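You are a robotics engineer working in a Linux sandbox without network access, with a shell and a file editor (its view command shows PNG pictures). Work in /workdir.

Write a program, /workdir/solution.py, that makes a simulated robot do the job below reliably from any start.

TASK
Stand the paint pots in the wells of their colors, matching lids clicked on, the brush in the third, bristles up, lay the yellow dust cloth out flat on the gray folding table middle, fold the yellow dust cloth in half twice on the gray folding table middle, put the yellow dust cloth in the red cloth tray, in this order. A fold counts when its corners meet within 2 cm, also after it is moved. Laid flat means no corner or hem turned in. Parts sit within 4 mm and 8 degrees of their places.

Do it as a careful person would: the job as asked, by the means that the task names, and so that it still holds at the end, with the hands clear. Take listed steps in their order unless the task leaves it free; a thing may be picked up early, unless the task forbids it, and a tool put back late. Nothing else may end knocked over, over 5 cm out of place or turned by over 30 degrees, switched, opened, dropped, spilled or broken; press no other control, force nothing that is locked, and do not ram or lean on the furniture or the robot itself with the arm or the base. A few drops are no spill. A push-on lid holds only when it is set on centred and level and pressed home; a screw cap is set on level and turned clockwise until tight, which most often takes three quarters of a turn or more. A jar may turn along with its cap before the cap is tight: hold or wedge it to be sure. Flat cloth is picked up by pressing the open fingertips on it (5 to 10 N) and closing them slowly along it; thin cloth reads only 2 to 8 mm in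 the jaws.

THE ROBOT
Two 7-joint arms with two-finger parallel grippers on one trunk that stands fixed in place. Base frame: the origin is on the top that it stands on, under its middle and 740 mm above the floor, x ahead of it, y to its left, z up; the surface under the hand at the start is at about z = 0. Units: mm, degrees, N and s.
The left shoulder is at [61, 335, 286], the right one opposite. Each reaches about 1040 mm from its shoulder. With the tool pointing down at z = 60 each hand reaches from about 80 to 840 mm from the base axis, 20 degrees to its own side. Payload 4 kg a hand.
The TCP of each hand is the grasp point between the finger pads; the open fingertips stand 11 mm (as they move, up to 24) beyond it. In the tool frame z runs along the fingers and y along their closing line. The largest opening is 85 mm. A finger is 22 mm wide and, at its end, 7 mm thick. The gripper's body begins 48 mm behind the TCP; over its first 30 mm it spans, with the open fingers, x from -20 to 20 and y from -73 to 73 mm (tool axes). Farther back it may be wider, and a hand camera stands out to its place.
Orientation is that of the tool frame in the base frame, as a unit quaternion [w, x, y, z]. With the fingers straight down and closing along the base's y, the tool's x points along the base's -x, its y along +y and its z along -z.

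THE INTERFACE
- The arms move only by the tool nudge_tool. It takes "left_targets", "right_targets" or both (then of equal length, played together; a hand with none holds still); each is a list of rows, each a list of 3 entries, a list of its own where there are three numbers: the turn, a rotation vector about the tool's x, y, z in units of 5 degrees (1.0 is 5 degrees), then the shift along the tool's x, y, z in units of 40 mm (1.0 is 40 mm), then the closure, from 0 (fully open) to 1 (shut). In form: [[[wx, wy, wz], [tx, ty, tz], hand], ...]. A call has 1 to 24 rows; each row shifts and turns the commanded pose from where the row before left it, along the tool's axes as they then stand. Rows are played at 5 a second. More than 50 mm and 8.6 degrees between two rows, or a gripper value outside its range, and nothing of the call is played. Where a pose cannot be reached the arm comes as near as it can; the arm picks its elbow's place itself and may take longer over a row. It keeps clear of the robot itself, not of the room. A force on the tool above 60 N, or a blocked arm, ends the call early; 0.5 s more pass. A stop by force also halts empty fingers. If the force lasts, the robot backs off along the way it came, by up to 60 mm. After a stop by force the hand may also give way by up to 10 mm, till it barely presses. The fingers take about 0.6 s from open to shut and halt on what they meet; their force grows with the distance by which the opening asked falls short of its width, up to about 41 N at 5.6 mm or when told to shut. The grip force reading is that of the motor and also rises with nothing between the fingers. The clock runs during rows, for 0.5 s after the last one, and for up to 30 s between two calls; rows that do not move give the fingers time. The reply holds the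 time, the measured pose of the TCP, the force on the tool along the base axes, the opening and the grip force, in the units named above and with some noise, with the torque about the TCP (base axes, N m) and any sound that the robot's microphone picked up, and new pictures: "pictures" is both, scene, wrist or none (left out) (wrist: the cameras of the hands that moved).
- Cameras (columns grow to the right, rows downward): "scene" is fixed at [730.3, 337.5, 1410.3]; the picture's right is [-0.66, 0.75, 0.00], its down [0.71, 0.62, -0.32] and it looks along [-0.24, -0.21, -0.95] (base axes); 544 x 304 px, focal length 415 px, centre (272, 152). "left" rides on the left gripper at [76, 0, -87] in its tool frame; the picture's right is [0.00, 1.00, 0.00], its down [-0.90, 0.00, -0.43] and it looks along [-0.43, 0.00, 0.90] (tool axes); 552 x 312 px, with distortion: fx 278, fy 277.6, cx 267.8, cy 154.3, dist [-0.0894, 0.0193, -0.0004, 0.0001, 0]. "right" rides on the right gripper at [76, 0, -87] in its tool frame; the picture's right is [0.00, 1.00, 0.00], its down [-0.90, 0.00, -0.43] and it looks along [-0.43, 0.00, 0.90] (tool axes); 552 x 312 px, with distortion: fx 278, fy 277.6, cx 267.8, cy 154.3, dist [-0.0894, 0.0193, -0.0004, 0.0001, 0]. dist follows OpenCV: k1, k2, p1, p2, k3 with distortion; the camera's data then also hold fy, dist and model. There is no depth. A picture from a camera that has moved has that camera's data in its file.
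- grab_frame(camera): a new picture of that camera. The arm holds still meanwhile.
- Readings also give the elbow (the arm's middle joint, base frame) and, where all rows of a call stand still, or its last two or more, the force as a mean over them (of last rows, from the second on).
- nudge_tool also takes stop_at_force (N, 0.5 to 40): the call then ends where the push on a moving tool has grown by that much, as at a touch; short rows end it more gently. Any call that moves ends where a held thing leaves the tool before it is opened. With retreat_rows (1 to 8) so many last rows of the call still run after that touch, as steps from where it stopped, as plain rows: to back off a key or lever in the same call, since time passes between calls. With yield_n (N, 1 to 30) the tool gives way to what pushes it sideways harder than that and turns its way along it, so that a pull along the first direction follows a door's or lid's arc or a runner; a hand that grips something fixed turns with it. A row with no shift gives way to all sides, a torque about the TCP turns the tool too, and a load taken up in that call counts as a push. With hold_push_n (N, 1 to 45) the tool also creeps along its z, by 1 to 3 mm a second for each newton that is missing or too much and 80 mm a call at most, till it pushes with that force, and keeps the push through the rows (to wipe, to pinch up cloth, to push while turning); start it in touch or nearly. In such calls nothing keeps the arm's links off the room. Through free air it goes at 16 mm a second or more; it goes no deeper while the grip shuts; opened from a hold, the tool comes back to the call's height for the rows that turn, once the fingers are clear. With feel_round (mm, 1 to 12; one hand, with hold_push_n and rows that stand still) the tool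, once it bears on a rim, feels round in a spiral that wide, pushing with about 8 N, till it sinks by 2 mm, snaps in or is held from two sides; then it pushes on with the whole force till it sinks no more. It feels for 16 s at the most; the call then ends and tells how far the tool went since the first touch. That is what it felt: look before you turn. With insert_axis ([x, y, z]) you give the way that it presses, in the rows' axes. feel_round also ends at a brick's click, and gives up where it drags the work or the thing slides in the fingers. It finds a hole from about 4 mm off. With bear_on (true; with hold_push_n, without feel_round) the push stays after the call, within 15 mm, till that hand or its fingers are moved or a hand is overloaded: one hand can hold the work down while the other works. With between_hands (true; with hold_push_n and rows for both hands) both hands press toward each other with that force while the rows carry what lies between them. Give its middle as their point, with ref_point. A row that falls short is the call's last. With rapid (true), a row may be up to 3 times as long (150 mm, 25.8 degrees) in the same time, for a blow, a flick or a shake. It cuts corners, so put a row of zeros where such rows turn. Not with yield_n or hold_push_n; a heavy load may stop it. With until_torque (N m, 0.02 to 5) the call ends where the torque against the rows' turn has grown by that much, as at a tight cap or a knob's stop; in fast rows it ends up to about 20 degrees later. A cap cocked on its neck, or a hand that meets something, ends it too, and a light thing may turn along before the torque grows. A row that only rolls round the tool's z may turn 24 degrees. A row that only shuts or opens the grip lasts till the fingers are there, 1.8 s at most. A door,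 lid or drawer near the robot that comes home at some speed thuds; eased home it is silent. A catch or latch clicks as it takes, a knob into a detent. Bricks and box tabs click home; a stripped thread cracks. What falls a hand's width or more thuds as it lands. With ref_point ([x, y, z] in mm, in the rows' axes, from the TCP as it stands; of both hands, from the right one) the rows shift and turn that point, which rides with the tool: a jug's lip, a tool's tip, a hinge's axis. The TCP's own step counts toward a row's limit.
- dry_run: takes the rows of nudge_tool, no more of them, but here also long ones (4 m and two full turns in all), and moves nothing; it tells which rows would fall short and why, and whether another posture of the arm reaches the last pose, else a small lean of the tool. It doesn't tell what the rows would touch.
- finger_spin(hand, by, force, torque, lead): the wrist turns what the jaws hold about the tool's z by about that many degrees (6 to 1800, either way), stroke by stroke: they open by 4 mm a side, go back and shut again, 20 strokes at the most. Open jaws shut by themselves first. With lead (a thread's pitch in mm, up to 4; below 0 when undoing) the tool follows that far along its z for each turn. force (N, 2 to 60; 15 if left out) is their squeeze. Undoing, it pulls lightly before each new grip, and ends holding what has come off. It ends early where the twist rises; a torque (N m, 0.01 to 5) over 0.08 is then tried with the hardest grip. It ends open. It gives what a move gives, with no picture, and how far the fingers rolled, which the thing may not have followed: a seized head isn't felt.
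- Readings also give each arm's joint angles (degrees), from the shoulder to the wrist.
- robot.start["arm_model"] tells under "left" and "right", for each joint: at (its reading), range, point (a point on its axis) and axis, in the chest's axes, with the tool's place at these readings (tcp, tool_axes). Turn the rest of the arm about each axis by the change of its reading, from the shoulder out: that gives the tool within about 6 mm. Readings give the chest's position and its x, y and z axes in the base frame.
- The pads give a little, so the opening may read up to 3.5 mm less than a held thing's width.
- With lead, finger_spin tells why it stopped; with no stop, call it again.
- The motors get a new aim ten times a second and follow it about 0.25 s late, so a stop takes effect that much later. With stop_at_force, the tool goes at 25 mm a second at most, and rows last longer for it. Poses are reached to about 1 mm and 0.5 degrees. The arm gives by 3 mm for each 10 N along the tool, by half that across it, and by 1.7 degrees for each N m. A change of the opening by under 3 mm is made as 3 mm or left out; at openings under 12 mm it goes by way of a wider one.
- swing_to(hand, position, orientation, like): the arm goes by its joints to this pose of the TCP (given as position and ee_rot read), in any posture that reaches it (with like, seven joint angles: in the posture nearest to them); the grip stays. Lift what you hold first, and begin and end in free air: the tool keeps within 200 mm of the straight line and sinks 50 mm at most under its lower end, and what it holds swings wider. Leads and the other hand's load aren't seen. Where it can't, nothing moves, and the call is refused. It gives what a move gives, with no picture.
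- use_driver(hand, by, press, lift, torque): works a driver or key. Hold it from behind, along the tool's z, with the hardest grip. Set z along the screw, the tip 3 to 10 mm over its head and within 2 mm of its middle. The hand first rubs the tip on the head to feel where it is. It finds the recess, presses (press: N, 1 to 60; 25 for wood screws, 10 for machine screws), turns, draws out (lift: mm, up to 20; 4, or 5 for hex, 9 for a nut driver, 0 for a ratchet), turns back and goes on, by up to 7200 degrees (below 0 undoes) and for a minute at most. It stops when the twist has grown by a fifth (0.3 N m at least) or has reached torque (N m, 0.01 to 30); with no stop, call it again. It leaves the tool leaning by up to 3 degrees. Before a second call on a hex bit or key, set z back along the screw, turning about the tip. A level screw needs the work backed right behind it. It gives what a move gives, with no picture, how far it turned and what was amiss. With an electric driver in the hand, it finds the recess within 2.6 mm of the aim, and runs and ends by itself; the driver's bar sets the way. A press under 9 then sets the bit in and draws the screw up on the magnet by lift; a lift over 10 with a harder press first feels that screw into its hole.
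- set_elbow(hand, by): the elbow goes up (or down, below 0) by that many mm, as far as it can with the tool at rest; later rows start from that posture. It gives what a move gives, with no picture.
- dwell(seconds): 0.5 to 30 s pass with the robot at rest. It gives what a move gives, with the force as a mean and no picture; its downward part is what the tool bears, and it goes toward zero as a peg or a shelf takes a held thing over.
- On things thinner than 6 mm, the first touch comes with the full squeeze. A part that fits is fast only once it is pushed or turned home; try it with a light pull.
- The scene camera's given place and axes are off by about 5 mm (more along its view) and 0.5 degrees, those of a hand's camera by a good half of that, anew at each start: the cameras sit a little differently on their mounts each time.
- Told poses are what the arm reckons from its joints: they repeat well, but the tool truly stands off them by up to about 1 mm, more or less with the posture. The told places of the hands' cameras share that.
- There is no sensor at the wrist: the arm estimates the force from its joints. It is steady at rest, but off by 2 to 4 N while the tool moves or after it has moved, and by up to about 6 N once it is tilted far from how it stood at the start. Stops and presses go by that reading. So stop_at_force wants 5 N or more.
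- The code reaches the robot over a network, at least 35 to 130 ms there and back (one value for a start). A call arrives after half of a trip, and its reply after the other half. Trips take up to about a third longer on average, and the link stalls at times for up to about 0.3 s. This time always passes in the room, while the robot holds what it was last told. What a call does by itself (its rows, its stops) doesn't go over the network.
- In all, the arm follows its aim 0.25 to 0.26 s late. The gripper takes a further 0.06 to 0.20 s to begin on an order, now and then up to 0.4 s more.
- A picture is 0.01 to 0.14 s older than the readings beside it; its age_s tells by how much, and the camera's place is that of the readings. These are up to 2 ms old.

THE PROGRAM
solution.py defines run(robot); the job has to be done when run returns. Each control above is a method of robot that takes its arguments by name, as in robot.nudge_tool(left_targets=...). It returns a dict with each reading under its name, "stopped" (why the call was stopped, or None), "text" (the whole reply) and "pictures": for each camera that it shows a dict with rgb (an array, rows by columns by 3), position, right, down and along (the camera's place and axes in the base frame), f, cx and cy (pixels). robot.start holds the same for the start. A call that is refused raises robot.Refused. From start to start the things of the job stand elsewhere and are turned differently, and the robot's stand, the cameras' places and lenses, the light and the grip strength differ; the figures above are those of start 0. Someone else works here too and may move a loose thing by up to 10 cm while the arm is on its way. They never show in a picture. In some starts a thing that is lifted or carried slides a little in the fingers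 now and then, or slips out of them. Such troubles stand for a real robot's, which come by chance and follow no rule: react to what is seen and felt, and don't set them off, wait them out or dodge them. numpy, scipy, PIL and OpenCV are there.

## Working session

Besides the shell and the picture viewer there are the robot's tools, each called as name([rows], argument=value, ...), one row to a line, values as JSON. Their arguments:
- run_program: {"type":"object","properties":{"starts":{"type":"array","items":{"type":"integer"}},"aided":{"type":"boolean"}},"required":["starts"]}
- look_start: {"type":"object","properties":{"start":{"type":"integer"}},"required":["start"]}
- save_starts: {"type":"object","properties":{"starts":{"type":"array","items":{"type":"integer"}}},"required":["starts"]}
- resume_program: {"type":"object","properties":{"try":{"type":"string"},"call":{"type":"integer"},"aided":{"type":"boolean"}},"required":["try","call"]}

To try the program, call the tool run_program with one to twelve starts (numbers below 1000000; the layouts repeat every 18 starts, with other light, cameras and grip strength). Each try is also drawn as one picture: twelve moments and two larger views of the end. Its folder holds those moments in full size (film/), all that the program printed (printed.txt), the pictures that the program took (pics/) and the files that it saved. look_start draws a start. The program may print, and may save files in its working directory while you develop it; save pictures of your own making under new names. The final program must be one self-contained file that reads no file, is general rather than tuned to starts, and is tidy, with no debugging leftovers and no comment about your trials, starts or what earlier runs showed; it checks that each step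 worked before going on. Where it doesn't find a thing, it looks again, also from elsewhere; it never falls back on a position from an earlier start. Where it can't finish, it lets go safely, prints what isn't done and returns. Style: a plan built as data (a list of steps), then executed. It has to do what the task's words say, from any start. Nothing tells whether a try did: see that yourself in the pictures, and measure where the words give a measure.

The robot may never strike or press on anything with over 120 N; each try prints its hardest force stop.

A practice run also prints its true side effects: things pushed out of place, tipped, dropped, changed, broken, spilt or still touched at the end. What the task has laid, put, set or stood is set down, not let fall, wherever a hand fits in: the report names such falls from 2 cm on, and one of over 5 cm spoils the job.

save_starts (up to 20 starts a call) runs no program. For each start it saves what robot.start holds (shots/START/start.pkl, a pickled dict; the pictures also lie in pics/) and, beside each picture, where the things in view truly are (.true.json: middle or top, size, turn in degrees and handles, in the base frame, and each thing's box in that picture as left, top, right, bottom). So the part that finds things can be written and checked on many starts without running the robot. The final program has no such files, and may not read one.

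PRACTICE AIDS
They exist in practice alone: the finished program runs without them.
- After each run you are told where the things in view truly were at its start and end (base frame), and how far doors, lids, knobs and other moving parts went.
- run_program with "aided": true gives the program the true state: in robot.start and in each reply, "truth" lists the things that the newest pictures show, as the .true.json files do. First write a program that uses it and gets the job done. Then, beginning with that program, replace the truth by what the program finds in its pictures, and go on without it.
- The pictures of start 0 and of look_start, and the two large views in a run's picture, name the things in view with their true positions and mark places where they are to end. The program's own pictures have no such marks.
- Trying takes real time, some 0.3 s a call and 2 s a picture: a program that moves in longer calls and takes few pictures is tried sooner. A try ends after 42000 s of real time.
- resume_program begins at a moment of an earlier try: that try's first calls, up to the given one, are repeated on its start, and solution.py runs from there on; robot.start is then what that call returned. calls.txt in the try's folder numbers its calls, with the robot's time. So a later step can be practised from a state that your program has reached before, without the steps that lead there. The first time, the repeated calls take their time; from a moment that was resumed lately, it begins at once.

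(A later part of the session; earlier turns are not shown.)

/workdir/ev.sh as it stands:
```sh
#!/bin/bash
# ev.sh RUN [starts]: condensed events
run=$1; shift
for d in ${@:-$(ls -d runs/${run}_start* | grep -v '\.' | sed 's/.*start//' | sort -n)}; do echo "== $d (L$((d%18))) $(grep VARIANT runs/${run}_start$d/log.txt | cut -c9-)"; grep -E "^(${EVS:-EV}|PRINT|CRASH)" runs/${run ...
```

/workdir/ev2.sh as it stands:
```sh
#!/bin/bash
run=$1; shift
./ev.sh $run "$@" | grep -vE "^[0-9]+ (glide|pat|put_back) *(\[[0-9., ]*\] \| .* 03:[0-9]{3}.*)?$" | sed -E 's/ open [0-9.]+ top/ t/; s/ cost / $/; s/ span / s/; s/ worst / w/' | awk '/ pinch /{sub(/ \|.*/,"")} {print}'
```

```bash
cd /workdir; cat src/a_core.py; sed -n 1,346p src/b_plan.py | head -c 16000
```

```text
import contextlib
import dataclasses
import functools
import itertools
import math
import re

import cv2
import numpy as np
from scipy import ndimage, optimize
from scipy.spatial.transform import Rotation

FULL_OPEN = 85.0
CAMERA_TILT = 25.5
CAMERA_PLACE = np.array([76.0, 0.0, -87.0])
WRIST_TO_TCP = 309.5
GIVE = 0.3                      # mm that the arm gives along the tool for each newton


class Trouble(Exception):
    """A step cannot go on as planned."""


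# ---------------------------------------------------------------- geometry
# A hand's pose is seven numbers: x, y, z of the TCP, the heading of the tool's x (the camera's side),
# the lean of the fingers toward the base's x and y, in degrees, and the opening.

def unit(v):
    v = np.asarray(v, float)
    return v / max(np.linalg.norm(v), 1e-9)


def apart(a, b):
    return float(np.linalg.norm(np.asarray(a)[:2] - np.asarray(b)[:2]))


def heading(degrees):
    return np.array([math.cos(math.radians(degrees)), math.sin(math.radians(degrees))])


def bearing(v):
    return math.degrees(math.atan2(v[1], v[0]))


def wrap(degrees, period=360.0):
    return (degrees + period / 2) % period - period / 2


def across(v):
    return np.array([-v[1], v[0]])


def spun(v, degrees):
    """Vectors in the plane, turned anticlockwise."""
    c, s = heading(degrees)
    return np.asarray(v, float) @ np.array([[c, s], [-s, c]])


def pose(xy, z, yaw, lean=(0.0, 0.0), opening=FULL_OPEN):
    return np.array([xy[0], xy[1], z, yaw, lean[0], lean[1], opening], float)


def axes_of(p):
    """The tool's axes, as columns, for one pose or an array of poses."""
    flat = np.radians(np.reshape(p, (-1, 7))[:, 3:6])
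    zero = np.zeros(len(flat))
    c, s = np.cos(flat[:, 0]), np.sin(flat[:, 0])
    upright = np.stack([c, s, zero, s, -c, zero, zero, zero, zero - 1], 1).reshape(-1, 3, 3)
    lean = Rotation.from_rotvec(np.c_[flat[:, 2], -flat[:, 1], zero]).as_matrix()
    return (lean @ upright).reshape(np.shape(p)[:-1] + (3, 3))


def pose_of(position, axes, near_yaw, opening):
    z = axes[:, 2]
    lean = unit(z[:2]) * math.degrees(math.acos(np.clip(-z[2], -1, 1)))
    upright = Rotation.from_rotvec([-lean[1], lean[0], 0.0], degrees=True).as_matrix() @ axes
    return pose(position, position[2], near_yaw + wrap(bearing(upright[:, 0]) - near_yaw), lean, opening)


def moved(p, dxy=(0.0, 0.0), dz=0.0, opening=None):
    p = p + np.array([dxy[0], dxy[1], dz, 0, 0, 0, 0.0])
    if opening is not None:
        p[6] = opening
    return p


def tip_reach(opening):
    """How far the fingertips stand beyond the TCP at this opening."""
    return 24.0 - 0.935 * (56.94 - np.sqrt(57.15 ** 2 - (opening / 2 - 4.9) ** 2))


def tip_pose(xy, z, yaw, lean=(0.0, 0.0), opening=0.0):
    """The pose that puts the middle between the fingertips at this place."""
    return by_tips(pose(xy, z, yaw, lean, opening))


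def by_tips(poses):
    """Poses given by the place of the fingertips, as poses of the TCP."""
    poses = np.array(poses)
    poses[..., :3] -= axes_of(poses)[..., 2] * tip_reach(poses[..., 6, None])
    return poses


def tip_of(p):
    return p[:3] + axes_of(p)[:, 2] * tip_reach(p[6])


def view_pose(xy, height, yaw, tilt=CAMERA_TILT, opening=FULL_OPEN):
    """The pose whose camera looks at this place from this height: straight down at the full tilt."""
    p = pose(np.asarray(xy)[:2] + heading(yaw) * height * math.tan(math.radians(CAMERA_TILT - tilt)),
             height, yaw, heading(yaw) * tilt, opening)
    p[:3] -= axes_of(p) @ CAMERA_PLACE
    return p


def rows_between(a, b, step=45.0, angle=8.0):
    d = b - a
    tilt, lean = math.hypot(d[4], d[5]), max(math.hypot(a[4], a[5]), math.hypot(b[4], b[5]))
    return max(np.linalg.norm(d[:3]) / step, math.hypot(abs(d[3]) + tilt * lean / 120, tilt) / angle)


# ---------------------------------------------------------------- the arms

class Kinematics:
    """An arm's joints, worked for many postures at once."""

    def __init__(self, model, chest, chest_axes, sign):
        frame = np.array(chest_axes, float).T
        self.sign = sign
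        self.rest = np.radians(model["at"])
        self.limits = np.array(model["range"], float)
        self.points = np.array(model["point"]) @ frame.T + chest
        self.axes = np.array([unit(a) for a in model["axis"]]) @ frame.T
        self.skews = np.array([np.cross(np.eye(3), a) for a in self.axes])
        self.tcp = frame @ model["tcp"] + chest
        self.tool = Rotation.from_matrix(frame @ np.array(model["tool_axes"]).T).as_matrix()
        self.foot, self.shoulder = self.points[0], self.points[1]
        self.upper = np.linalg.norm(self.points[3] - self.points[1])
        self.fore = np.linalg.norm(self.points[5] - self.points[3])

    def forward(self, q):
        """For each posture: the TCP, the tool's axes, and each joint's point and axis."""
        rot, shift = np.tile(np.eye(3), (len(q), 1, 1)), np.zeros((len(q), 3))
        points, axes = np.empty((len(q), 7, 3)), np.empty((len(q), 7, 3))
        for i, skew in enumerate(self.skews):
            points[:, i], axes[:, i] = rot @ self.points[i] + shift, rot @ self.axes[i]
            angle = (q[:, i] - self.rest[i])[:, None, None]
            rot = rot @ (np.eye(3) + np.sin(angle) * skew + (1 - np.cos(angle)) * (skew @ skew))
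            shift = points[:, i] - rot @ self.points[i]
        return rot @ self.tcp + shift, rot @ self.tool, points, axes

    def follow(self, q, poses, rounds=3):
        """The postures that the least joint motion reaches, their joints' points, and the misses in mm."""
        goal, q = axes_of(poses), q.copy()
        for left in range(rounds, -1, -1):
            tcp, tool, points, axes = self.forward(q)
            twist = np.cross(tool, goal, axis=1).sum(2) / 2
            miss = np.c_[poses[:, :3] - tcp, 200 * twist]
            size = np.linalg.norm(miss, axis=1)
            if not left or size.max() < 1:
                return q, points, size
            jac = np.concatenate([np.cross(axes, tcp[:, None] - points), 200 * axes], 2)
            miss *= np.minimum(1, 120 / np.maximum(size, 1e-6))[:, None]
            q += (jac @ np.linalg.solve(jac.transpose(0, 2, 1) @ jac + 60 * np.eye(6), miss[..., None]))[..., 0]

    def upright(self, poses):
        """The postures with the elbow up that reach these poses."""
        z = axes_of(poses)[:, :, 2]
        arm = poses[:, :3] - WRIST_TO_TCP * z - self.shoulder
        span = np.clip(np.linalg.norm(arm, axis=1), abs(self.upper - self.fore) + 1, self.upper + self.fore - 1)
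        azimuth = np.arctan2(arm[:, 1], arm[:, 0])
        lift = np.arctan2(np.hypot(arm[:, 0], arm[:, 1]), arm[:, 2]) - np.arccos(
            (self.upper ** 2 + span ** 2 - self.fore ** 2) / (2 * self.upper * span))
        bend = np.arccos((span ** 2 - self.upper ** 2 - self.fore ** 2) / (2 * self.upper * self.fore))
        pitch = np.arctan2(z[:, 0] * np.cos(azimuth) + z[:, 1] * np.sin(azimuth), z[:, 2]) % (2 * np.pi)
        roll = -self.sign * (np.radians(poses[:, 3]) - azimuth)
        q = np.c_[-self.sign * azimuth, lift, 0 * lift, bend, 0 * lift, pitch - lift - bend, roll]
        return self.follow(q, poses, 12)[0]


class Hand:
    """One arm: its model, its newest readings and the pose that it was last told."""

    def __init__(self, side, start):
        self.side = side
        self.sign = 1 if side == "left" else -1
        self.model = Kinematics(start["arm_model"][side], np.array(start["chest position"]), start["chest axes"],
                                self.sign)
        self.read(start)
        self.aim = moved(self.pose, opening=FULL_OPEN)

    def read(self, reply):
        def get(name):
            return np.array(reply[f"{self.side}_{name}"], float)

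        w, x, y, z = get("ee_rot")
        self.joints = np.radians(get("joint angles"))
        self.force = get("wrist_force")
        self.opening = float(get("gripper_width"))
        rolled = self.joints.copy()
        rolled[[4, 6]] = 0
        axes = self.model.forward(rolled[None])[3][0]
        yaw = wrap(bearing(axes[5]) - 90) - self.sign * math.degrees(
            self.joints[6] + self.joints[4] * math.cos(self.joints[5]))
        self.pose = pose_of(get("position"), Rotation.from_quat([x, y, z, w]).as_matrix(), yaw, self.opening)

    def outward(self, xy):
        """The heading from the shoulder to this place: the middle of the wrist's range there."""
        return bearing(np.asarray(xy)[:2] - self.model.shoulder[:2])

    def yaws(self, xy, yaw, period=180.0):
        """The headings, whole periods from this one, that lie in the wrist's range at this place."""
        middle = self.outward(xy)
        first = middle + wrap(yaw - middle, period)
        count = int(180 / period) + 1
        return [first + k * period for k in range(-count, count + 1) if abs(first + k * period - middle) < 165]


class Path:
    """Rows for one hand or both, gathered before they are played."""

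    def __init__(self, *hands):
        self.hands = hands
        self.rows = {hand: [hand.aim] for hand in hands}

    def ends(self):
        return [self.rows[hand][-1] for hand in self.hands]

    def to(self, *goals, speed=220.0, rows=1):
        """Straight on to one pose for each hand, at most at this speed in mm/s."""
        count = max([rows] + [math.ceil(rows_between(a, b, speed / 5) - 1e-6) for a, b in zip(self.ends(), goals)])
        for hand, start, goal in zip(self.hands, self.ends(), goals):
            self.rows[hand] += [start + (goal - start) * i / count for i in range(1, count + 1)]
        return self

    def through(self, keys, speed=220.0):
        """On through a list of poses for each hand, without halting at them."""
        keys = np.array([np.vstack([start, way]) for start, way in zip(self.ends(), keys)])
        legs = [max(rows_between(a, b, speed / 5) for a, b in zip(keys[:, i], keys[:, i + 1])) + 1e-6
                for i in range(keys.shape[1] - 1)]
        marks = np.r_[0, np.cumsum(legs)]
        times = np.linspace(0, marks[-1], math.ceil(marks[-1]) + 1)[1:]
        for hand, way in zip(self.hands, keys):
            self.rows[hand] += list(np.array([np.interp(times, marks, column) for column in way.T]).T)
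        return self

    def up(self, dz, **how):
        return self.to(*[moved(p, dz=dz) for p in self.ends()], **how)

    def grip(self, opening, rows=1):
        return self.to(*[moved(p, opening=opening) for p in self.ends()], rows=rows)

    def wait(self, rows):
        return self.to(*self.ends(), rows=rows)


# ---------------------------------------------------------------- rehearsing a motion

FORBIDDEN = 100.0               # the cost from which a way is not gone
SAFE_HEIGHT = 130.0             # fingertips this high pass over all that stands on the table
SWING_HEIGHT = 180.0            # and from this height they do so in a swing, which may sink

# Balls that cover the hand, in the tool's axes: x, y when shut, y gained for each mm of opening, z, radius.
FINGER_BALLS = np.array([(x, s * y, s * 0.5, z, r) for s in (-1, 1) for x, y, z, r in (
    (-6, 3, -5, 5), (6, 3, -5, 5), (-5, 5, -18, 7), (5, 5, -18, 7), (0, 9, -32, 11), (0, 16, -48, 15))])
PALM_BALLS = np.array([(0, -41, -0.14, -68, 22), (0, 41, 0.14, -68, 22), (0, 0, 0, -75, 28), (0, 0, 0, -115, 44),
                       (0, 0, 0, -160, 46), (0, 0, 0, -210, 46), (0, 0, 0, -260, 48), (0, 0, 0, -310, 54),
                       (78, 0, 0, -97, 33), (45, 0, 0, -120, 30)])
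HAND_BALLS = np.vstack([FINGER_BALLS, PALM_BALLS])
COLUMN_HEIGHTS = np.arange(30.0, 300, 50)
BALL_RADII = np.r_[HAND_BALLS[:, 4], [48.0] * 4, [54.0] * 6, [52.0] * len(COLUMN_HEIGHTS)]
OUTER = slice(0, len(HAND_BALLS))
COARSE = np.r_[4, 10, len(FINGER_BALLS):len(BALL_RADII)]
COARSE_RADII = BALL_RADII[COARSE] + np.r_[18, 18, [0] * (len(COARSE) - 2)]
# The robot's own middle: its foot, the plate on it, the mast and the head.
TRUNK_BALLS = np.array([(0, 0, 15, 54), (45, 0, 98, 36), (0, 0, 98, 40), (-50, 0, 98, 40), (-100, 0, 98, 45)]
                       + [(-0.27 * z, 0, 100 + z, 32) for z in range(40, 800, 45)] + [(-220, 0, 950, 130)], float)


def hand_balls(poses):
    opening = poses[..., 6, None]
    z = HAND_BALLS[:, 3] + (np.arange(len(HAND_BALLS)) < len(FINGER_BALLS)) * tip_reach(opening)
    local = np.stack([HAND_BALLS[:, 0] + 0 * z, HAND_BALLS[:, 1] + HAND_BALLS[:, 2] * opening, z], -1)
    return poses[..., None, :3] + local @ np.swapaxes(axes_of(poses), -1, -2)


def arm_balls(model, poses, points):
    shoulder, elbow, wrist = (points[..., i, None, :] for i in (1, 3, 5))
    column = np.c_[np.tile(model.foot[:2], (len(COLUMN_HEIGHTS), 1)), COLUMN_HEIGHTS]
    return np.concatenate([hand_balls(poses),
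                           wrist + (elbow - wrist) * np.linspace(0.2, 0.8, 4)[:, None],
                           elbow + (shoulder - elbow) * np.linspace(0, 0.85, 6)[:, None],
                           np.broadcast_to(column, poses.shape[:-1] + column.shape)], -2)


def gap_between(a, a_radii, b, b_radii):
    """The least gap between two sets of balls, over all leading axes."""
    square = (a ** 2).sum(-1)[..., :, None] + (b ** 2).sum(-1)[..., None, :] - 2 * a @ np.swapaxes(b, -1, -2)
    return (np.sqrt(np.maximum(square, 0)) - a_radii[:, None] - b_radii).min((-1, -2))


def block(a, b, radius, height):
    """Something that stands on the table: a line in the plane, a radius round it, and its height."""
    return np.array([a[0], a[1], b[0], b[1], radius, height], float)


def table_top(left_edge):
    return block((-1e4, left_edge - 1e5), (1e4, left_edge - 1e5), 1e5, 0)


def plan_gap(xy, blocks):
    """How far each point lies from each block's outline, seen from above."""
    start, line = blocks[:, :2], blocks[:, 2:4] - blocks[:, :2]
    offset = np.asarray(xy)[..., None, :2] - start
    along = np.clip((offset * line).sum(-1) / np.maximum((line ** 2).sum(-1), 1e-9), 0, 1)
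    return np.linalg.norm(offset - along[..., None] * line, axis=-1) - blocks[:, 4]


def block_gap(balls, radii, blocks):
    if not len(blocks):
        return np.full(balls.shape[:-2], 1e3)
    blocks = np.array(blocks)
    side, above = plan_gap(balls, blocks), balls[..., 2, None] - blocks[:, 5]
    gap = np.hypot(np.maximum(side, 0), np.maximum(above, 0)) + np.minimum(np.maximum(side, above), 0)
    return (gap - radii[:, None]).min((-1, -2))


def squeeze(margin, hard, easy):
    """A cost that is nothing with an easy margin, 1 at the hard limit and forbidding beyond it."""
    short = np.maximum(easy - margin, 0) / (easy - hard)
    return np.where(margin < hard, FORBIDDEN * short, short ** 2)


LEANS = np.array([[(x, y) for y in range(-40, 41, 8)] for x in range(-32, 33, 8)], float)


def lean_strains(hand, tips, leans):
    """How hard it comes to the arm to have its fingertips at each place with each of that place's leans."""
    angle = np.radians(np.linalg.norm(leans, axis=-1, keepdims=True))
    back = np.concatenate([-np.radians(leans) * np.sinc(angle / np.pi), np.cos(angle)], -1)
    arm = tips[:, None, None] + back * (WRIST_TO_TCP + 24) - hand.model.shoulder
    span, aside = np.linalg.norm(arm, axis=-1), np.linalg.norm(arm[..., :2], axis=-1)
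    trunk = gap_between(tips[:, None, None, None] + back[..., None, :] * np.array([[110.0], [220.0], [330.0]]),
                        np.full(3, 52.0), TRUNK_BALLS[:9, :3], TRUNK_BALLS[:9, 3])
    return sum((np.maximum(short, 0) / scale) ** 2 for short, scale in (
        (280 - span, 14), (span - 695, 14), (190 - aside, 40), (35 - trunk, 12), (angle[..., 0] - 0.72, 0.03)))


def easy_leans(tips, wishes):
    """For each hand and place of its fingertips, a lean near the wished one that keeps the arm at ease.

    Hands that are near each other splay apart, and lean alike along the line between them."""
    first, last = (tips[hand][:, :2] for hand in (list(tips)[0], list(tips)[-1]))
    span = np.linalg.norm(last - first, axis=1)[:, None, None, None]
    line = np.where(span > 1, (last - first)[:, None, None] / np.maximum(span, 1), [1.0, 0.0])
    grid = LEANS[..., :1] * line + LEANS[..., 1:] * line[..., ::-1] * [-1, 1]
    costs, splays = {}, {}
    for hand, side in zip(tips, (1, -1)):
        splays[hand] = line * side * np.clip((160 - span) / 6, 0, 12) * (span > 1)
        costs[hand] = lean_strains(hand, tips[hand], grid + splays[hand]) \
            + ((grid - wishes[:, None, None]) ** 2).sum(-1) / 15 ** 2
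    shared = sum(cost.min(2, keepdims=True) for cost in costs.values())
    leans = {}
    for hand, cost in costs.items():
        cost = np.where(span[..., 0] < 200, cost - cost.min(2, keepdims=True) + shared, cost)
        weight = np.exp(-4 * (cost - cost.min((1, 2), keepdims=True)))[..., None]
        leans[hand] = (weight * grid).sum((1, 2)) / weight.sum((1, 2)) + splays[hand][:, 0, 0]
    return leans


class Rehearsal:
    """Ways that one hand might go, each a list of key poses, tried on the arm's model."""

    def __init__(self, hand, ways, blocks, from_here=False, steps=3, leaving=False):
        self.ways = np.array(ways)
        model = hand.model
        share = np.arange(1, steps + 1)[:, None] / steps
        legs = self.ways[:, :-1, None] + np.diff(self.ways, axis=1)[:, :, None] * share
        poses = np.concatenate([self.ways[:, :1], legs.reshape(len(ways), -1, 7)], 1)
        q = np.tile(hand.joints, (len(ways), 1)) if from_here else model.upright(poses[:, 0])
        joints, points, misses = [], [], []
        poses = poses[:, int(leaving):]
        for i in range(poses.shape[1]):
            q, at, miss = model.follow(q, poses[:, i], 6)
            joints.append(q), points.append(at), misses.append(miss)
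        self.joints = np.degrees(np.stack(joints, 1))
        balls = arm_balls(model, poses, np.stack(points, 1))
        self.balls = balls[:, :, COARSE]
        room = np.minimum(self.joints - model.limits[:, 0], model.limits[:, 1] - self.joints).min(1)
        own = len(BALL_RADII) - len(COLUMN_HEIGHTS) - 1
        self.parts = {
            "reach": squeeze(-np.max(misses, 0), -6.0, -2.0),
            "joints": squeeze(room, np.array([8, 8, 8, 2.5, 8, 3, 7]), np.array([40, 30, 60, 14, 50, 15, 35])).sum(1),
            "trunk": squeeze(gap_between(self.balls, COARSE_RADII, TRUNK_BALLS[:, :3], TRUNK_BALLS[:, 3]).min(1), 8, 35),
            "column": squeeze(gap_between(balls[:, :, OUTER], BALL_RADII[OUTER], balls[:, :, own:],
                                          BALL_RADII[own:]).min(1), 15, 45),
            "things": 3 * squeeze(block_gap(balls[:, :, OUTER], BALL_RADII[OUTER], blocks[1:]).min(1), 1.5, 14),
            "table": squeeze(block_gap(balls[:, :, len(FINGER_BALLS):own], BALL_RADII[len(FINGER_BALLS):own],
                                       blocks[:1]).min(1), 6, 20)}
        self.cost = sum(self.parts.values())

    def clear_of(self, balls):
        return squeeze(gap_between(self.balls, COARSE_RADII, balls, COARSE_RADII).min(1), 10, 45)


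class Body:
    """The robot's controls."""

    def __init__(self, robot):
        self.robot = robot
        self.left, self.right = self.hands = [Hand(side, robot.start) for side in ("left", "right")]
        self.reply = robot.start
        self.heard, self.row_reached = "", 0
        self.table = table_top(1e4)
        self.things = lambda: []

    def blocks(self):
        """The table's top and then all that stands on it."""
        return [self.table] + self.things()

    def other(self, hand):
        return self.right if hand is self.left else self.left

    def take(self, reply):
        self.reply = reply
        self.heard += reply["text"]
        for hand in self.hands:
            hand.read(reply)
        return reply["stopped"]

    @staticmethod
    def row(a, b):
        axes = axes_of(a)
        spin = Rotation.from_matrix(axes.T @ axes_of(b)).as_rotvec(degrees=True) / 5
        return [spin.tolist(), (axes.T @ (b[:3] - a[:3]) / 40).tolist(), float(np.clip(1 - b[6] / FULL_OPEN, 0, 1))]

    def play(self, path, **options):
        """Plays a path; tells why it stopped early, or None."""
        count = len(path.rows[path.hands[0]]) - 1
        for first in range(0, count, 24):
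            rows = {hand: path.rows[hand][first:first + 25] for hand in path.hands}
            targets = {hand.side + "_targets": [self.row(a, b) for a, b in zip(poses, poses[1:])]
                       for hand, poses in rows.items()}
            stopped = self.take(self.robot.nudge_tool(**targets, **options))
            for hand, poses in rows.items():
                hand.aim = poses[-1]
                if stopped or "hold_push_n" in options or rows_between(hand.aim, hand.pose, 1.6, 1.0) > 1:
                    down = axes_of(hand.pose)[:, 2]
                    load = -float(hand.force @ down)
                    hand.aim = moved(hand.pose, opening=hand.aim[6])
                    hand.aim[:3] += down * GIVE * (load if load > 4 and not stopped else 0)
            if stopped:
                row = re.search(r"row (\d+)", stopped)
                self.row_reached = min(count, first + (int(row.group(1)) if row else 24))
                return stopped
        return None

    def play_out(self, path):
        """Plays a path to its end, also where the cloth leaves a hand on the way; tells whether it did leave."""
        stopped, left = self.play(path), False
        while stopped:
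            if "left the tool" not in stopped:
                raise Trouble(f"the way is barred: {stopped}")
            rest = [path.rows[hand][self.row_reached:] for hand in path.hands]
            path, left = Path(*path.hands).through(rest, 130), True
            stopped = self.play(path)
        return left

    def rate(self, ways):
        """The cost of each way. Both hands go the ways of the same number together; a hand with none rests."""
        trials = [Rehearsal(hand, ways.get(hand, [[self.rest_pose(hand)]]), self.blocks()) for hand in self.hands]
        return trials[0].cost + trials[1].cost + 2 * trials[0].clear_of(trials[1].balls)

    def polish(self, ways, stiffness, rounds=5, count=36):
        """Searches at random for leans that make these ways easier; the fingertips keep their places.

        For each key, the stiffness is the cost of ten degrees; the first key keeps its lean. Gives the cost and the ways."""
        random = np.random.default_rng(0)
        tips = {hand: np.array([np.r_[tip_of(p), p[3:]] for p in way]) for hand, way in ways.items()}
        places = np.linspace(0, 4, len(stiffness))[:, None]
        blend = np.maximum(0, 1 - abs(places - np.arange(1, 5)))
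        blend[1:, 0] = np.maximum(blend[1:, 0], places[1:, 0] < 1)
        best, spread = np.zeros((len(ways), 4, 2)), 9.0
        for _ in range(rounds):
            shape = (count,) + best.shape
            draws = best + spread * (random.normal(size=shape) * 0.6 + random.normal(size=(count, 1, 4, 2)) * 0.7) \
                * (random.random((count, 1, 4, 1)) < 0.7)
            draws[0] = best
            offsets = np.zeros((count, len(ways), len(stiffness), 7))
            offsets[..., 4:6] = blend @ draws
            tried = {hand: by_tips(keys + offsets[:, i]) for i, (hand, keys) in enumerate(tips.items())}
            costs = self.rate(tried) + ((offsets / 10) ** 2).sum((1, 3)) @ stiffness
            i = np.argmin(costs)
            best, spread = draws[i], spread * (0.9 if costs[i] > FORBIDDEN else 0.6)
        return float(costs[i]), {hand: keys[i] for hand, keys in tried.items()}

    def swing(self, hand, goal):
        """Goes by the joints to this pose, with the elbow up; tells what hindered it, or None."""
        if tip_of(hand.aim)[2] < SWING_HEIGHT - 10:
            self.play(Path(hand).up(SWING_HEIGHT - tip_of(hand.aim)[2]))
        x, y, z, w = Rotation.from_matrix(axes_of(goal)).as_quat()
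        like = np.degrees(hand.model.upright(goal[None])[0])
        try:
            stopped = self.take(self.robot.swing_to(hand=hand.side, position=goal[:3].tolist(),
                                                    orientation=[w, x, y, z], like=like.tolist()))
        except self.robot.Refused as refusal:
            return str(refusal)
        hand.aim = moved(hand.pose, opening=hand.aim[6])
        return stopped

    def rest_pose(self, hand):
        return pose((410, 450) if hand is self.left else (420, -350), 260, 5, opening=hand.aim[6])

    def routes(self, hand, goal):
        """Ways of five keys from where the hand is to the goal: at once, early or late, over the top or by the side."""
        start, rest = hand.aim, self.rest_pose(hand)
        quarters = [start + (goal - start) * i / 4 for i in range(5)]
        bow = np.outer([0, 0.8, 1, 0.8, 0], np.eye(7)[2] * 90)
        out = np.outer([0, 0.8, 1, 0.8, 0], np.r_[heading(hand.outward(quarters[2])) * 110, np.zeros(5)])
        rest[3] = quarters[2][3]
        ways = np.array([quarters, quarters + bow, quarters + out, quarters + out + bow,
                         [start, quarters[2], goal, goal, goal], [start, start, start, quarters[2], goal],
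                         [start, rest, rest, rest, goal], [start, rest, goal, goal, goal]])
        lengths = [sum(rows_between(a, b) for a, b in zip(way, way[1:])) for way in ways]
        return ways, np.array(lengths) / 25 + [0, 0.1, 0.1, 0.2, 0.3, 0.3, 0.3, 0.3]

    def best_route(self, goals):
        """The best routes of the left and the right hand to their goals, and their cost."""
        routes = [self.routes(hand, goals[hand]) for hand in self.hands]
        trials = [Rehearsal(hand, ways, self.blocks(), True, leaving=True) for hand, (ways, _) in zip(self.hands, routes)]
        left, right = (trial.cost + (trial.joints[:, -1, 2] / 60) ** 2 + extra for trial, (_, extra) in zip(trials, routes))
        gaps = gap_between(trials[0].balls[:, None], COARSE_RADII, trials[1].balls[None], COARSE_RADII)
        total = left[:, None] + right + 2 * squeeze(gaps[:, :, 1:].min(2), 8, 45)
        i, j = np.unravel_index(np.argmin(total), total.shape)
        return (routes[0][0][i], routes[1][0][j]), float(total[i, j])

    def route(self, goals):
        """The best routes to the goals, and their cost; a hand with no goal gives way if it must."""
        ways, cost = self.best_route({hand: goals.get(hand, hand.aim) for hand in self.hands})
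        if len(goals) == 1 and cost > 2:
            aside = self.best_route({hand: goals.get(hand, self.rest_pose(hand)) for hand in self.hands})
            ways, cost = min((ways, cost), (aside[0], aside[1] + 0.5), key
```

```bash
cd /workdir; for r in 017 018 019 020; do echo "#### $r"; grep -H -E "^EV [0-9]+ pinch .* o(5[0-9]|6[0-9]|7[0-9]|8[0-9]) " runs/${r}_start*/log.txt | sed -E 's/runs\/[0-9]+_start//; s/\/log.txt:EV//; s/ span.*\|/ |/' | cut -c1-140; done; echo; ./ev2.sh 022 46 | cut -c1-150
```

```text
#### 017
19 177 pinch [2.4 2.4] rl o50 | n35 open 0.29 top 72 z [1, 12, 10, 9] 03:124 12:173 01:134 23:190 02:175 13:245
19 230 pinch [3.6 2.8] rl o50 | n44 open 0.79 top 48 z [1, 1, 20, 1] 03:263 12:270 01:275 23:246 02:398 13:344
19 295 pinch [2.4 0. ] lr o50 | n52 open 0.48 top 48 z [9, 1, 1, 2] 03:234 12:168 01:251 23:118 02:309 13:214
19 328 pinch [4.  2.8] rl o50 | n55 open 0.46 top 48 z [20, 1, 1, 32] 03:268 12:170 01:223 23:98 02:309 13:211
19 381 pinch [1.6 6.8] rl o50 | n65 open 0.78 top 50 z [5, 1, 10, 1] 03:256 12:265 01:266 23:208 02:369 13:331
19 413 pinch [2.4 3.2] lr o50 | n68 open 0.75 top 42 z [5, 9, 9, 3] 03:299 12:288 01:218 23:160 02:362 13:333
19 464 pinch [8.  2.8] lr o50 | n78 open 0.82 top 43 z [4, 1, 11, 23] 03:271 12:281 01:274 23:238 02:393 13:359
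21 178 pinch [8.4 2.4] lr o50 | n35 open 0.3 top 60 z [1, 1, 9, 35] 03:141 12:186 01:125 23:178 02:171 13:252
21 236 pinch [2.4 2.4] lr o50 | n44 open 0.6 top 42 z [1, 16, 1, 15] 03:184 12:310 01:160 23:230 02:280 13:322
21 277 pinch [2.4 2.4] lr o50 | n51 open 0.7 top 44 z [1, 2, 15, 1] 03:261 12:256 01:200 23:271 02:336 13:359
21 321 pinch [2.8 2.4] lr o50 | n58 open 0.81 top 41 z [1, 12, 1, 2] 03:267 12:286 01:273 23:233 02:394 13:353
21 366 pinch [2.8 2.4] lr o50 | n65 open 0.81 top 43 z [1, 11, 13, 24] 03:298 12:326 01:214 23:216 02:382 13:375
21 410 pinch [2.4 3.2] rl o50 | n73 open 0.69 top 44 z [11, 1, 1, 10] 03:329 12:318 01:147 23:212 02:382 13:353
21 457 pinch [2.8 2.4] lr o50 | n81 open 0.86 top 44 z [3, 1, 16, 12] 03:330 12:304 01:197 23:225 02:406 13:354
26 183 pinch [2.3 3.4] rl o50 | n38 open 0.25 top 65 z [1, 4, 10, 17] 03:96 12:120 01:154 23:173 02:128 13:241
26 239 pinch [1.9 2.7] lr o50 | n48 open 0.75 top 43 z [1, 12, 8, 2] 03:321 12:332 01:216 23:181 02:388 13:375
26 286 pinch [2.3 2.3] rl o50 | n55 open 0.75 top 43 z [13, 15, 1, 1] 03:335 12:302 01:212 23:178 02:384 13:361
26 331 pinch [2.3 1.9] rl o50 | n62 open 0.75 top 46 z [1, 8, 23, 1] 03:279 12:293 01:213 23:193 02:371 13:328
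26 387 pinch [1.9 2.3] lr o50 | n72 open 0.72 top 44 z [1, 13, 12, 1] 03:288 12:338 01:161 23:176 02:381 13:326
26 447 pinch [2.3 2.7] rl o50 | n79 open 0.73 top 42 z [9, 1, 1, 19] 03:325 12:302 01:224 23:208 02:383 13:378
29 178 pinch [2.4 7.6] rl o50 | n35 open 0.32 top 71 z [1, 14, 3, 6] 03:155 12:161 01:110 23:197 02:199 13:230
29 237 pinch [4.1 3.2] lr o50 | n44 open 0.4 top 71 z [12, 22, 27, 1] 02:34
29 342 pinch [3.2 3.5] lr o50 | n55 open 0.23 top 67 z [25, 59, 23, 17] 02:14
29 384 pinch [2.4 1.6] rl o50 | n62 open 0.47 top 63 z [1, 20, 2, 22] 02:28
29 417 pinch [2.4 2.7] rl o50 | n65 open 0.46 top 59 z [1, 9, 2, 1] 02:38
31 198 pinch [2.4 2.8] rl o50 | n42 open 0.34 top 53 z [1, 1, 18, 9] 03:140 12:147 01:133 23:193 02:172 13:249
31 248 pinch [2.4 2.4] rl o50 | n52 open 0.88 top 43 z [12, 1, 2, 9] 03:329 12:313 01:214 23:222 02:401 13:375
31 292 pinch [2.8 4. ] lr o50 | n60 open 0.79 top 50 z [1, 1, 23, 11] 03:253 12:279 01:272 23:258 02:392 13:357
31 333 pinch [2.  2.8] lr o50 | n67 open 0.8 top 43 z [6, 1, 10, 1] 03:314 12:330 01:228 23:194 02:401 13:366
31 376 pinch [2.8 2.8] rl o50 | n74 open 0.76 top 41 z [24, 1, 1, 11] 03:334 12:289 01:225 23:225 02:389 13:379
31 427 pinch [2.8 3.6] lr o50 | n83 open 0.8 top 50 z [1, 1, 10, 14] 03:259 12:279 01:274 23:260 02:396 13:361
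41 186 pinch [2.1 2.1] rl o50 | n36 open 0.22 top 69 z [1, 1, 10, 1] 03:154 12:122 01:130 23:160 02:172 13:224
41 242 pinch [2.4 3.1] lr o50 | n45 open 0.44 top 50 z [10, 19, 1, 1] 03:288 12:282 01:219 23:190 02:116 13:349
41 289 pinch [2.4 0. ] lr o50 | n54 open 0.48 top 44 z [1, 15, 4, 2] 03:274 12:264 01:243 23:171 02:106 13:338
41 321 pinch [3.1 2.1] lr o50 | n57 open 0.45 top 54 z [28, 14, 11, 2] 02:54
41 376 pinch [2.4 2.4] lr o50 | n67 open 0.89 top 40 z [3, 1, 4, 10] 03:320 12:289 01:258 23:237 02:394 13:390
41 427 pinch [2.4 2.4] rl o50 | n74 open 0.87 top 40 z [5, 1, 2, 1] 03:278 12:289 01:263 23:274 02:401 13:379
45 263 pinch [4.6 3. ] rl o54 | n49 open 0.41 top 49 z [2, 1, 3, 4] 03:5 12:5
#### 018
#### 019
#### 020
36 662 pinch [3.6 4.3] rl o85  | n85 open 0.39 top 57 z [6,2,1,1] 03:7 12:27
39 385 pinch [4.5 7.2] lr o85  | n50 open 0.38 top 59 z [2,3,1,1] 03:5 12:11
43 389 pinch [4.3 3.6] rl o85  | n50 open 0.37 top 59 z [3,3,2,1] 03:6 12:4
44 424 pinch [3.6 4.4] lr o85  | n57 open 0.38 top 61 z [2,1,1,1] 03:4 12:26
50 751 pinch [4.8 4. ] lr o85  | n88 open 0.38 top 59 z [3,5,1,1] 03:3 12:9
53 435 pinch [4.1 3.6] rl o85  | n62 open 0.39 top 61 z [2,1,1,1] 03:2 12:32
59 527 pinch [4.8 3.2] lr o85  | n63 open 0.37 top 60 z [3,2,1,1] 03:2 12:2

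== 46 (L10) ((46, 22), (68, 0))
161 see [287,162,240,205] w120 | n33 t 70 z [1,14,1,1] 03:184 12:153 01:127 23:218 02:177 13:285
186 pinch [2.9 2.9] rl o40 2@32 3@32 s243 $1 at [250 100] c-45
taut 251 4.3
230 see [333,278,335,267] w4 | n37 t 6 z [1,1,1,1] 03:336 12:331 01:269 23:277
246 pinch [2.4 2.4] rl o46  s242 $1 at [270  70] c-15
254 glide [2.4, 2.4] | n40 t 30 z [2,3,1,1] 03:4 12:4
266 see [276,171,274,169] w5 | n41 t 13 z [2,3,1,1] 03:4 12:4
306 see [276,167,273,165] w5 | n42 t 6 z [2,3,1,1] 03:4 12:4
332 gather [5.5 3.6] lr ((46, 22), (68, 0)) $1 at [270 100] c-75 | n50 t 60 z [2,3,1,1] 03:3 12:5
339 glide [5.3, 3.6] | n51 t 45 z [1,2,3,4] SPREAD 16 T[0, 1] OB,IT,OT-IB [[13,2],[-3,2],[0,-2]]
354 see [170,141,168,142] w3 | n53 t 17 z [1,2,3,4] SPREAD 16 T[0, 1] OB,IT,OT-IB [[13,2],[-3,2],[2,-1]]
387 see [171,147,167,141] w4 | n55 t 19 z [1,3,4,5] SPREAD 16 T[0, 1] OB,IT,OT-IB [[13,2],[-3,2],[7,-3]]
406 drag  
411 see [166,140,173,148] w4 | n57 t 19 z [1,3,4,5] SPREAD 15 T[0, 1]
420 drag  
425 see [167,140,173,148] w6 | n58 t 19 z [-1,-1,0,2] SPREAD 15 T[0, 1]
stow [70.1]  | n59 t 19 z [-1,-1,0,2] SPREAD 15 T[0, 1]
stow [3.6]  | n60 t 19 z [8,12,13,13] SPREAD 15 T[0, 1]
stow [3.6]  | n61 t 255 z [245,254,255,252] SPREAD 16 T[0, 1]
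stow [3.6]  | n62 t 32 z [23,31,32,29] SPREAD 14 T[0, 1]
stow [31.9]  | n63 t 36 z [25,35,36,33] SPREAD 17 T[0, 1]
stow [31.9]  | n64 t 16 z [5,7,9,11] SPREAD 12 T[0, 1]
462 see [167,146,168,137] w4 | n65 t 16 z [5,7,9,11] SPREAD 12 T[0, 1]
484 see [166,145,169,137] w4 | n66 t 16 z [5,7,8,10] SPREAD 13 T[0, 1]
PRINT all done
```

```bash
cd /workdir; sed -n 1,200p src/x9.py | grep -n -i -A40 "fold\|def two" | head -110; cat src/x12.py; sed -n '/def best_route/,$p' src/b_plan.py | sed -n '12,80p'
```

```text
43:        h = W.fold_hold(Q); h.straight = 0; h.bias = (-2.0, (-2.0, 0.0, 2.0)[V % 3]); h.after = lambda half: H.ease(hold2(half, 85).grips) + 12 * math.sin(math.radians(2 * bearing(half[0] - half[3]))) ** 2
44-        for g in h.grips: g.opening = (40, 54)[V % 2]
45-        h.drop = 165 - h.grips[0].opening / 2; h.lead = h.grips[0].opening / 2 - 8
46-        return h
47-    C, c, s = see(400, 'heap')
48-    grips = []
49-    for k in (3, 2):
50-        near = min(s.corners(), key=lambda c: apart(c.xy, C[k])); inward = near.inward if apart(near.xy, C[k]) < 10 else bearing(s.centre - C[k, :2])
51-        log('RES corner', k, 'seen-true along', round((near.xy - C[k, :2]) @ heading(inward), 1), 'across', round((near.xy - C[k, :2]) @ heading(inward + 90), 1))
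52-        grips.append(Grip(C[k, :2] + heading(inward) * centre, inward, w, 0))
53-    lead = centre * 0.707
54-    hold = Hold(grips, 273 - 2 * lead - 2, 331 - lead - w / 4, lead, 273, bearing(s.centre - C[2:, :2].mean(0)), after=lambda Q: H.ease(hold1(Q).grips) + 3 * math.sin(math.radians(2 * bearing(Q[0] - Q[3]))) ** 2)
55-    _, taken, flights, shape = H.plan(hold); hands = list(taken)
56-    for attempt in range(2):
57-        H.touch_down({h: flights[h][0] for h in hands}, 8); shut(b, hands, 8); b.play_out(Path(*hands).up(25, speed=80))
58-        C1, c = T_cloth(b, [h.side for h in hands], 'corner lifted'); log('RES cornergrip', [h.opening for h in hands], 'z', C1[[3, 2], 2])
59-        if min(h.opening for h in hands) > 0.8: break
60-        b.play(Path(*hands).up(-22, speed=80)); unpinch(b, hands, w, 4); b.play(Path(*hands).up(40)); C1, c = T_cloth(b, [h.side for h in hands], 'again')
61-        for h, k in zip(hands, (3, 2)): flights[h][0, :2] += C1[k, :2] - C[k, :2] + heading(taken[h][0].heading) * 3
62-    keys = np.array([flights[h][1:] for h in hands]); slack = keys.copy(); line = keys[0, :, :2] - keys[1, :, :2]; line /= np.linalg.norm(line, axis=1, keepdims=True)
63-    slack[0, 1:5, :2] -= line[1:5] * 22; slack[1, 1:5, :2] += line[1:5] * 22
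64-    b.play_out(Path(*hands).through(slack[:, :1], 150).through(slack[:, 1:5], 200))
65-    gap = lambda: apart(tip_of(hands[0].pose), tip_of(hands[1].pose)); g0 = gap(); sp = (8, 12, 18)[V % 3]
66-    st = b.play(Path(*hands).to(moved(hands[0].aim, line[4] * 38), moved(hands[1].aim, -line[4] * 38), speed=sp), stop_at_force=6)
67-    log('RES stretch speed', sp, 'from', round(g0), 'to', round(gap()), 'planned', round(hold.span), [h.force.round(1).tolist() for h in hands], [h.opening for h in hands], (st or '')[:60])
68-    b.play_out(Path(*hands).through(keys[:, 4:6], 100).wait(1))
69-    course = unit(shape[0] - shape[3])
70-    b.play_out(Path(*hands).through(keys[:, 6:8], 150).through(keys[:, 8:], 90).to(*[moved(k[-1], course * 12, -13 + abs(k[-1, 4:6]).max() * 0.17) for k in keys], speed=50))
71-    if press: b.play(Path(*hands).wait(3), hold_push_n=press)
72-    anchors = [axes_of(h.aim)[:2, 1] * -np.sign(axes_of(h.aim)[:2, 1] @ course) for h in hands]
73-    unpinch(b, hands, w + 2, press, anchors)
74-    C1, c = T_cloth(b, [h.side for h in hands], 'unpinched')
75-    b.play_out(Path(*hands).up(26, speed=90)); C2, c2 = T_cloth(b, [h.side for h in hands], 'unpinched up')
76-    b.play_out(Path(*hands).grip(0, 2).up(-23, speed=70)); b.play(Path(*hands).wait(7), hold_push_n=15); b.play_out(Path(*hands).up(30, speed=90))
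77-    C3, c3 = T_cloth(b, [h.side for h in hands], 'patted'); b.play_out(Path(*hands).up(70))
78-    for tag, X, k in (('unpinched', C1, c), ('up', C2, c2), ('patted', C3, c3)): log('RES', tag, dd(X, (0, 3), (1, 2), (2, 3), (0, 1)), 'z', X[:, 2], 'top', k['top_z'], k['lies_open'])
79-    W.near = shape.mean(0); C, c, s = see(480, 'flat'); log('RES flaws', *s.flaws(CLOTH))
80-    F = ideal(C); plan = H.plan(hold1(F))
81:    if not plan: return log('RES no plan for fold 1')
82-    _, taken, flights, shape = plan; hands = list(taken); keys = np.array([flights[h][1:] for h in hands])
83-    H.touch_down({h: flights[h][0] for h in hands}, 8); shut(b, hands, 8); b.play_out(Path(*hands).up(25, speed=80)); log('RES grip1', [h.opening for h in hands])
84-    b.play_out(Path(*hands).through(keys[:, :1], 130).through(keys[:, 1:6], 190).wait(4)); b.play_out(Path(*hands).through(keys[:, 6:8], 150).through(keys[:, 8:], 90)); H.let_go(hands)
85-    W.near = shape.mean(0); C, c, s = see(380, 'half'); course = unit(shape[0] - shape[3]); frame = np.c_[course, across(course)]
86-    mid = np.mean([g.xy for g, _ in taken.values()], 0); turn = wrap(bearing(course) - bearing(across(taken[hands[0]][0].xy - mid)), 180); before = spun(course, -turn)
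87-    low = (3, 2) if (F[3] - F[0]) @ before > 0 else (0, 1); top = (3 - low[0], 3 - low[1])
88:    log('RES fold1 skew', (-2, 0, 2)[V % 3], 'course', round(bearing(course)), 'low', low, 'low-top (ahead,left)', [((C[i, :2] - C[j, :2]) @ frame).round().tolist() for i, j in zip(low, top)], 'z', C[:, 2], 'top', c['top_z'])
89-    kinds = 'abcdefgh'; order = [kinds[(V + 3 * k + V // 8) % 8] for k in range(3)] + ['bcad'[V % 4]]
90-    for n, kind in enumerate(order):
91-        op = dict(a=54, b=85, c=85, d=54, e=85, f=70, g=40, h=24)[kind]
92-        K = [(C[0, :2] + C[3, :2]) / 2, (C[1, :2] + C[2, :2]) / 2]; wd = unit(across(K[1] - K[0])); wd *= np.sign(course @ wd)
93-        S = np.array([K[0], K[1], K[1] + wd * 165, K[0] + wd * 165]); hold = hold2(S, op); plan = H.plan(hold)
94:        if not plan: return log('RES no plan for fold 2')
95-        _, taken, flights, shape2 = plan; hands = list(taken); keys = np.array([flights[h][1:] for h in hands]); cams = [h.side for h in hands]
96-        lows = {h: flights[h][0] for h in hands}; t0 = b.reply['clock']
97-        if n == 0: b.travel({h: moved(p, dz=SAFE_HEIGHT) for h, p in lows.items()})
98-        else: b.play_out(Path(*hands).to(*[moved(p, dz=45) for p in lows.values()]))
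99-        b.play_out(Path(*hands).to(*[moved(p, dz=14) for p in lows.values()]))
100-        def down(hs):
101-            b.play_out(Path(*hs).to(*[moved(lows[h], dz=1) for h in hs], rows=2)); b.play(Path(*hs).wait(3), hold_push_n=8)
102-        if kind in 'de':
103-            down(hands[1:]); shut(b, hands[1:], 8); b.play_out(Path(hands[1]).up(25, speed=80)); T_cloth(b, cams[:1], 'pre-ridge')
104-            down(hands[:1]); shut(b, hands[:1], 8); b.play_out(Path(hands[1]).up(-24, speed=80))
105-        else:
106-            down(hands)
107-            if kind in 'cgh':
108-                shut(b, hands, 8, dict(c=50.0, g=0.0, h=0.0)[kind]); again = dict(c=72.0, g=34.0, h=32.0)[kind]; w1 = hands[0].aim[6]
109-                b.play_out(Path(*hands).up(7, speed=60).to(*[moved(h.aim, dz=7 + tip_reach(again) - tip_reach(w1), opening=again) for h in hands], rows=2))
110-                b.play_out(Path(*hands).up(-6, speed=40)); b.play(Path(*hands).wait(3), hold_push_n=8)
111-            shut(b, hands, 8)
112-        o1 = [h.opening for h in hands]; C1, c1 = T_cloth(b, cams, f'shut {kind}')
113-        b.play_out(Path(*hands).up(30, speed=70)); o2 = [h.opening for h in hands]; C2, c2 = T_cloth(b, cams[:1], f'lifted {kind}')
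114-        e = unit(K[1] - K[0]); mv = lambda X: ((X[:, :2] - C[:, :2]) @ e).round().astype(int)[[*top, *low]].tolist()
115-        log('RES try', n, kind, 'shut', o1, 'top', c1['top_z'], 'moved(top,low)', mv(C1), '| lifted', o2, mv(C2), 't', round(b.reply['clock'] - t0))
116-        if n < 3:
117-            b.play_out(Path(*hands).up(-29, speed=60)); b.play(Path(*hands).wait(2), hold_push_n=6)
118-            unpinch(b, hands, min(85, op + dict(c=0, g=30, h=30).get(kind, 2)), 6); b.play_out(Path(*hands).up(40, speed=100))
119-            C, c = T_cloth(b, cams[:1], 'undone'); log('RES undone', dd(C, (0, 1), (2, 3), (0, 3), (1, 2)), 'top', c['top_z'])
120-    b.play_out(Path(*hands).through(keys[:, :1], 130).through(keys[:, 1:6], 190).wait(4)); C1, c = T_cloth(b, cams, 'hang2'); o = [h.opening for h in hands]
121-    b.play_out(Path(*hands).through(keys[:, 6:8], 130).through(keys[:, 8:], 80)); course = unit(shape2[0] - shape2[3])
122-    b.play_out(Path(*hands).grip(36, 2).wait(1).to(*[moved(h.aim, course * 40, 30, 36) for h in hands], speed=80).up(80))
123-    W.near = shape2.mean(0); C, c, s = see(280, 'quarter'); D = (C[:, :2] - C[:, :2].mean(0)) @ np.c_[course, across(course)]
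124:    log('RES fold2', order[-1], o, 'spread', round(max(np.linalg.norm(p - q) for p in C for q in C)), 'ahead', D[:, 0].round(), 'left', D[:, 1].round(), 'z', C[:, 2], 'top', c['top_z'], 'flaws', *s.flaws(QUARTER))
125-def run(robot):
126-    try: experiment(spied(robot))
127-    except Exception: log('RES CRASH', traceback.format_exc()); _print('CRASH')
LIST = [37, 38, 63, 53, 42, 46, 48, 50, 52, 19, 20, 27]
CAP = 330
def vary(V):
    Lay.LEAN = (0, 14, 28)[V % 3]
    log('VARIANT lean', Lay.LEAN)
def make_plan(scene):
    W = ClothWork(scene)
    def lays():
        scene.heap = []; W.near = scene.middle + (40, -30); shape = None
        for attempt in range(12):
            sheet = W.see(480, shape)
            if scene.body.reply['clock'] > CAP - 35: return
            shape = W.spread(sheet, 1.0 if attempt < 1 else 0.5)
    return [Step("survey", scene.survey), Step('lays', lays), Step('lays', lays)]
        """The best routes to the goals, and their cost; a hand with no goal gives way if it must."""
        ways, cost = self.best_route({hand: goals.get(hand, hand.aim) for hand in self.hands})
        if len(goals) == 1 and cost > 2:
            aside = self.best_route({hand: goals.get(hand, self.rest_pose(hand)) for hand in self.hands})
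            ways, cost = min((ways, cost), (aside[0], aside[1] + 0.5), key=lambda choice: choice[1])
        return ways, cost

    def go(self, ways):
        moving = {hand: way for hand, way in zip(self.hands, ways) if np.ptp(way, axis=0).max() > 1e-6}
        return self.play(Path(*moving).through(moving.values())) if moving else None

    def draw_near(self, goals):
        """Goes a part of the way and sets the elbows right there, since they drift on long ways; tells whether it could."""
        for shares in ((1, 0.7), (0.7, 1), (0.7, 0.7), (1, 0), (0, 1), (0.4, 0.4)):
            ways, cost = self.best_route({hand: hand.aim + (goals.get(hand, hand.aim) - hand.aim) * share
                                          for hand, share in zip(self.hands, shares)})
            if cost < 8:
                stopped = self.go(ways)
                self.raise_elbows(self.hands, 6)
                return not stopped
        return False

    def travel(self, goals):
        """Takes the hands through free air to these poses."""
        low = [hand for hand in goals if tip_of(hand.aim)[2] < SAFE_HEIGHT - 25 and apart(hand.aim, goals[hand]) > 40]
        if low:
            self.play(Path(*low).to(*[moved(hand.aim, dz=SAFE_HEIGHT - tip_of(hand.aim)[2]) for hand in low]))
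        self.raise_elbows(goals, 45)
        ways, cost = self.route(goals)
        if cost >= FORBIDDEN and self.draw_near(goals):
            ways, cost = self.route(goals)
        stopped = self.go(ways) if cost < FORBIDDEN else self.swing_round(goals)
        if not stopped and not self.arrived(goals):
            stopped = self.swing_round(goals) or (None if self.arrived(goals) else "an arm fell short")
        if stopped:
            raise Trouble(f"the way is barred: {stopped}")

    def raise_elbows(self, hands, drift):
        """Brings back up the elbows that have drifted sideways by more than so many degrees."""
        for hand in hands:
            if abs(math.degrees(hand.joints[2])) > drift:
                with contextlib.suppress(self.robot.Refused):
                    self.take(self.robot.set_elbow(hand=hand.side, by=150))

    def arrived(self, goals):
        """Whether the hands are at their goals, with the arms at ease."""
        self.raise_elbows(goals, 22)
        return all(rows_between(hand.pose, goal, 9, 5) < 1 and abs(math.degrees(hand.joints[2])) < 80
                   for hand, goal in goals.items())

    def swing_round(self, goals):
        """Reaches the goals by the joints and by way of the rest poses, where no straight route serves."""
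        for hand in sorted(self.hands, key=lambda hand: -hand.sign * hand.aim[1]):
            if rows_between(hand.aim, self.rest_pose(hand)) > 0.5 or abs(math.degrees(hand.joints[2])) > 45:
                self.swing(hand, self.rest_pose(hand))
        ways, cost = self.best_route({hand: goals.get(hand, hand.aim) for hand in self.hands})
        if cost < FORBIDDEN:
            return self.go(ways)
        for hand, goal in goals.items():
            stopped = self.swing(hand, moved(goal, dz=max(0.0, SWING_HEIGHT - tip_of(goal)[2])))
            if stopped:
                return stopped
        return self.play(Path(*goals).to(*goals.values()))
```

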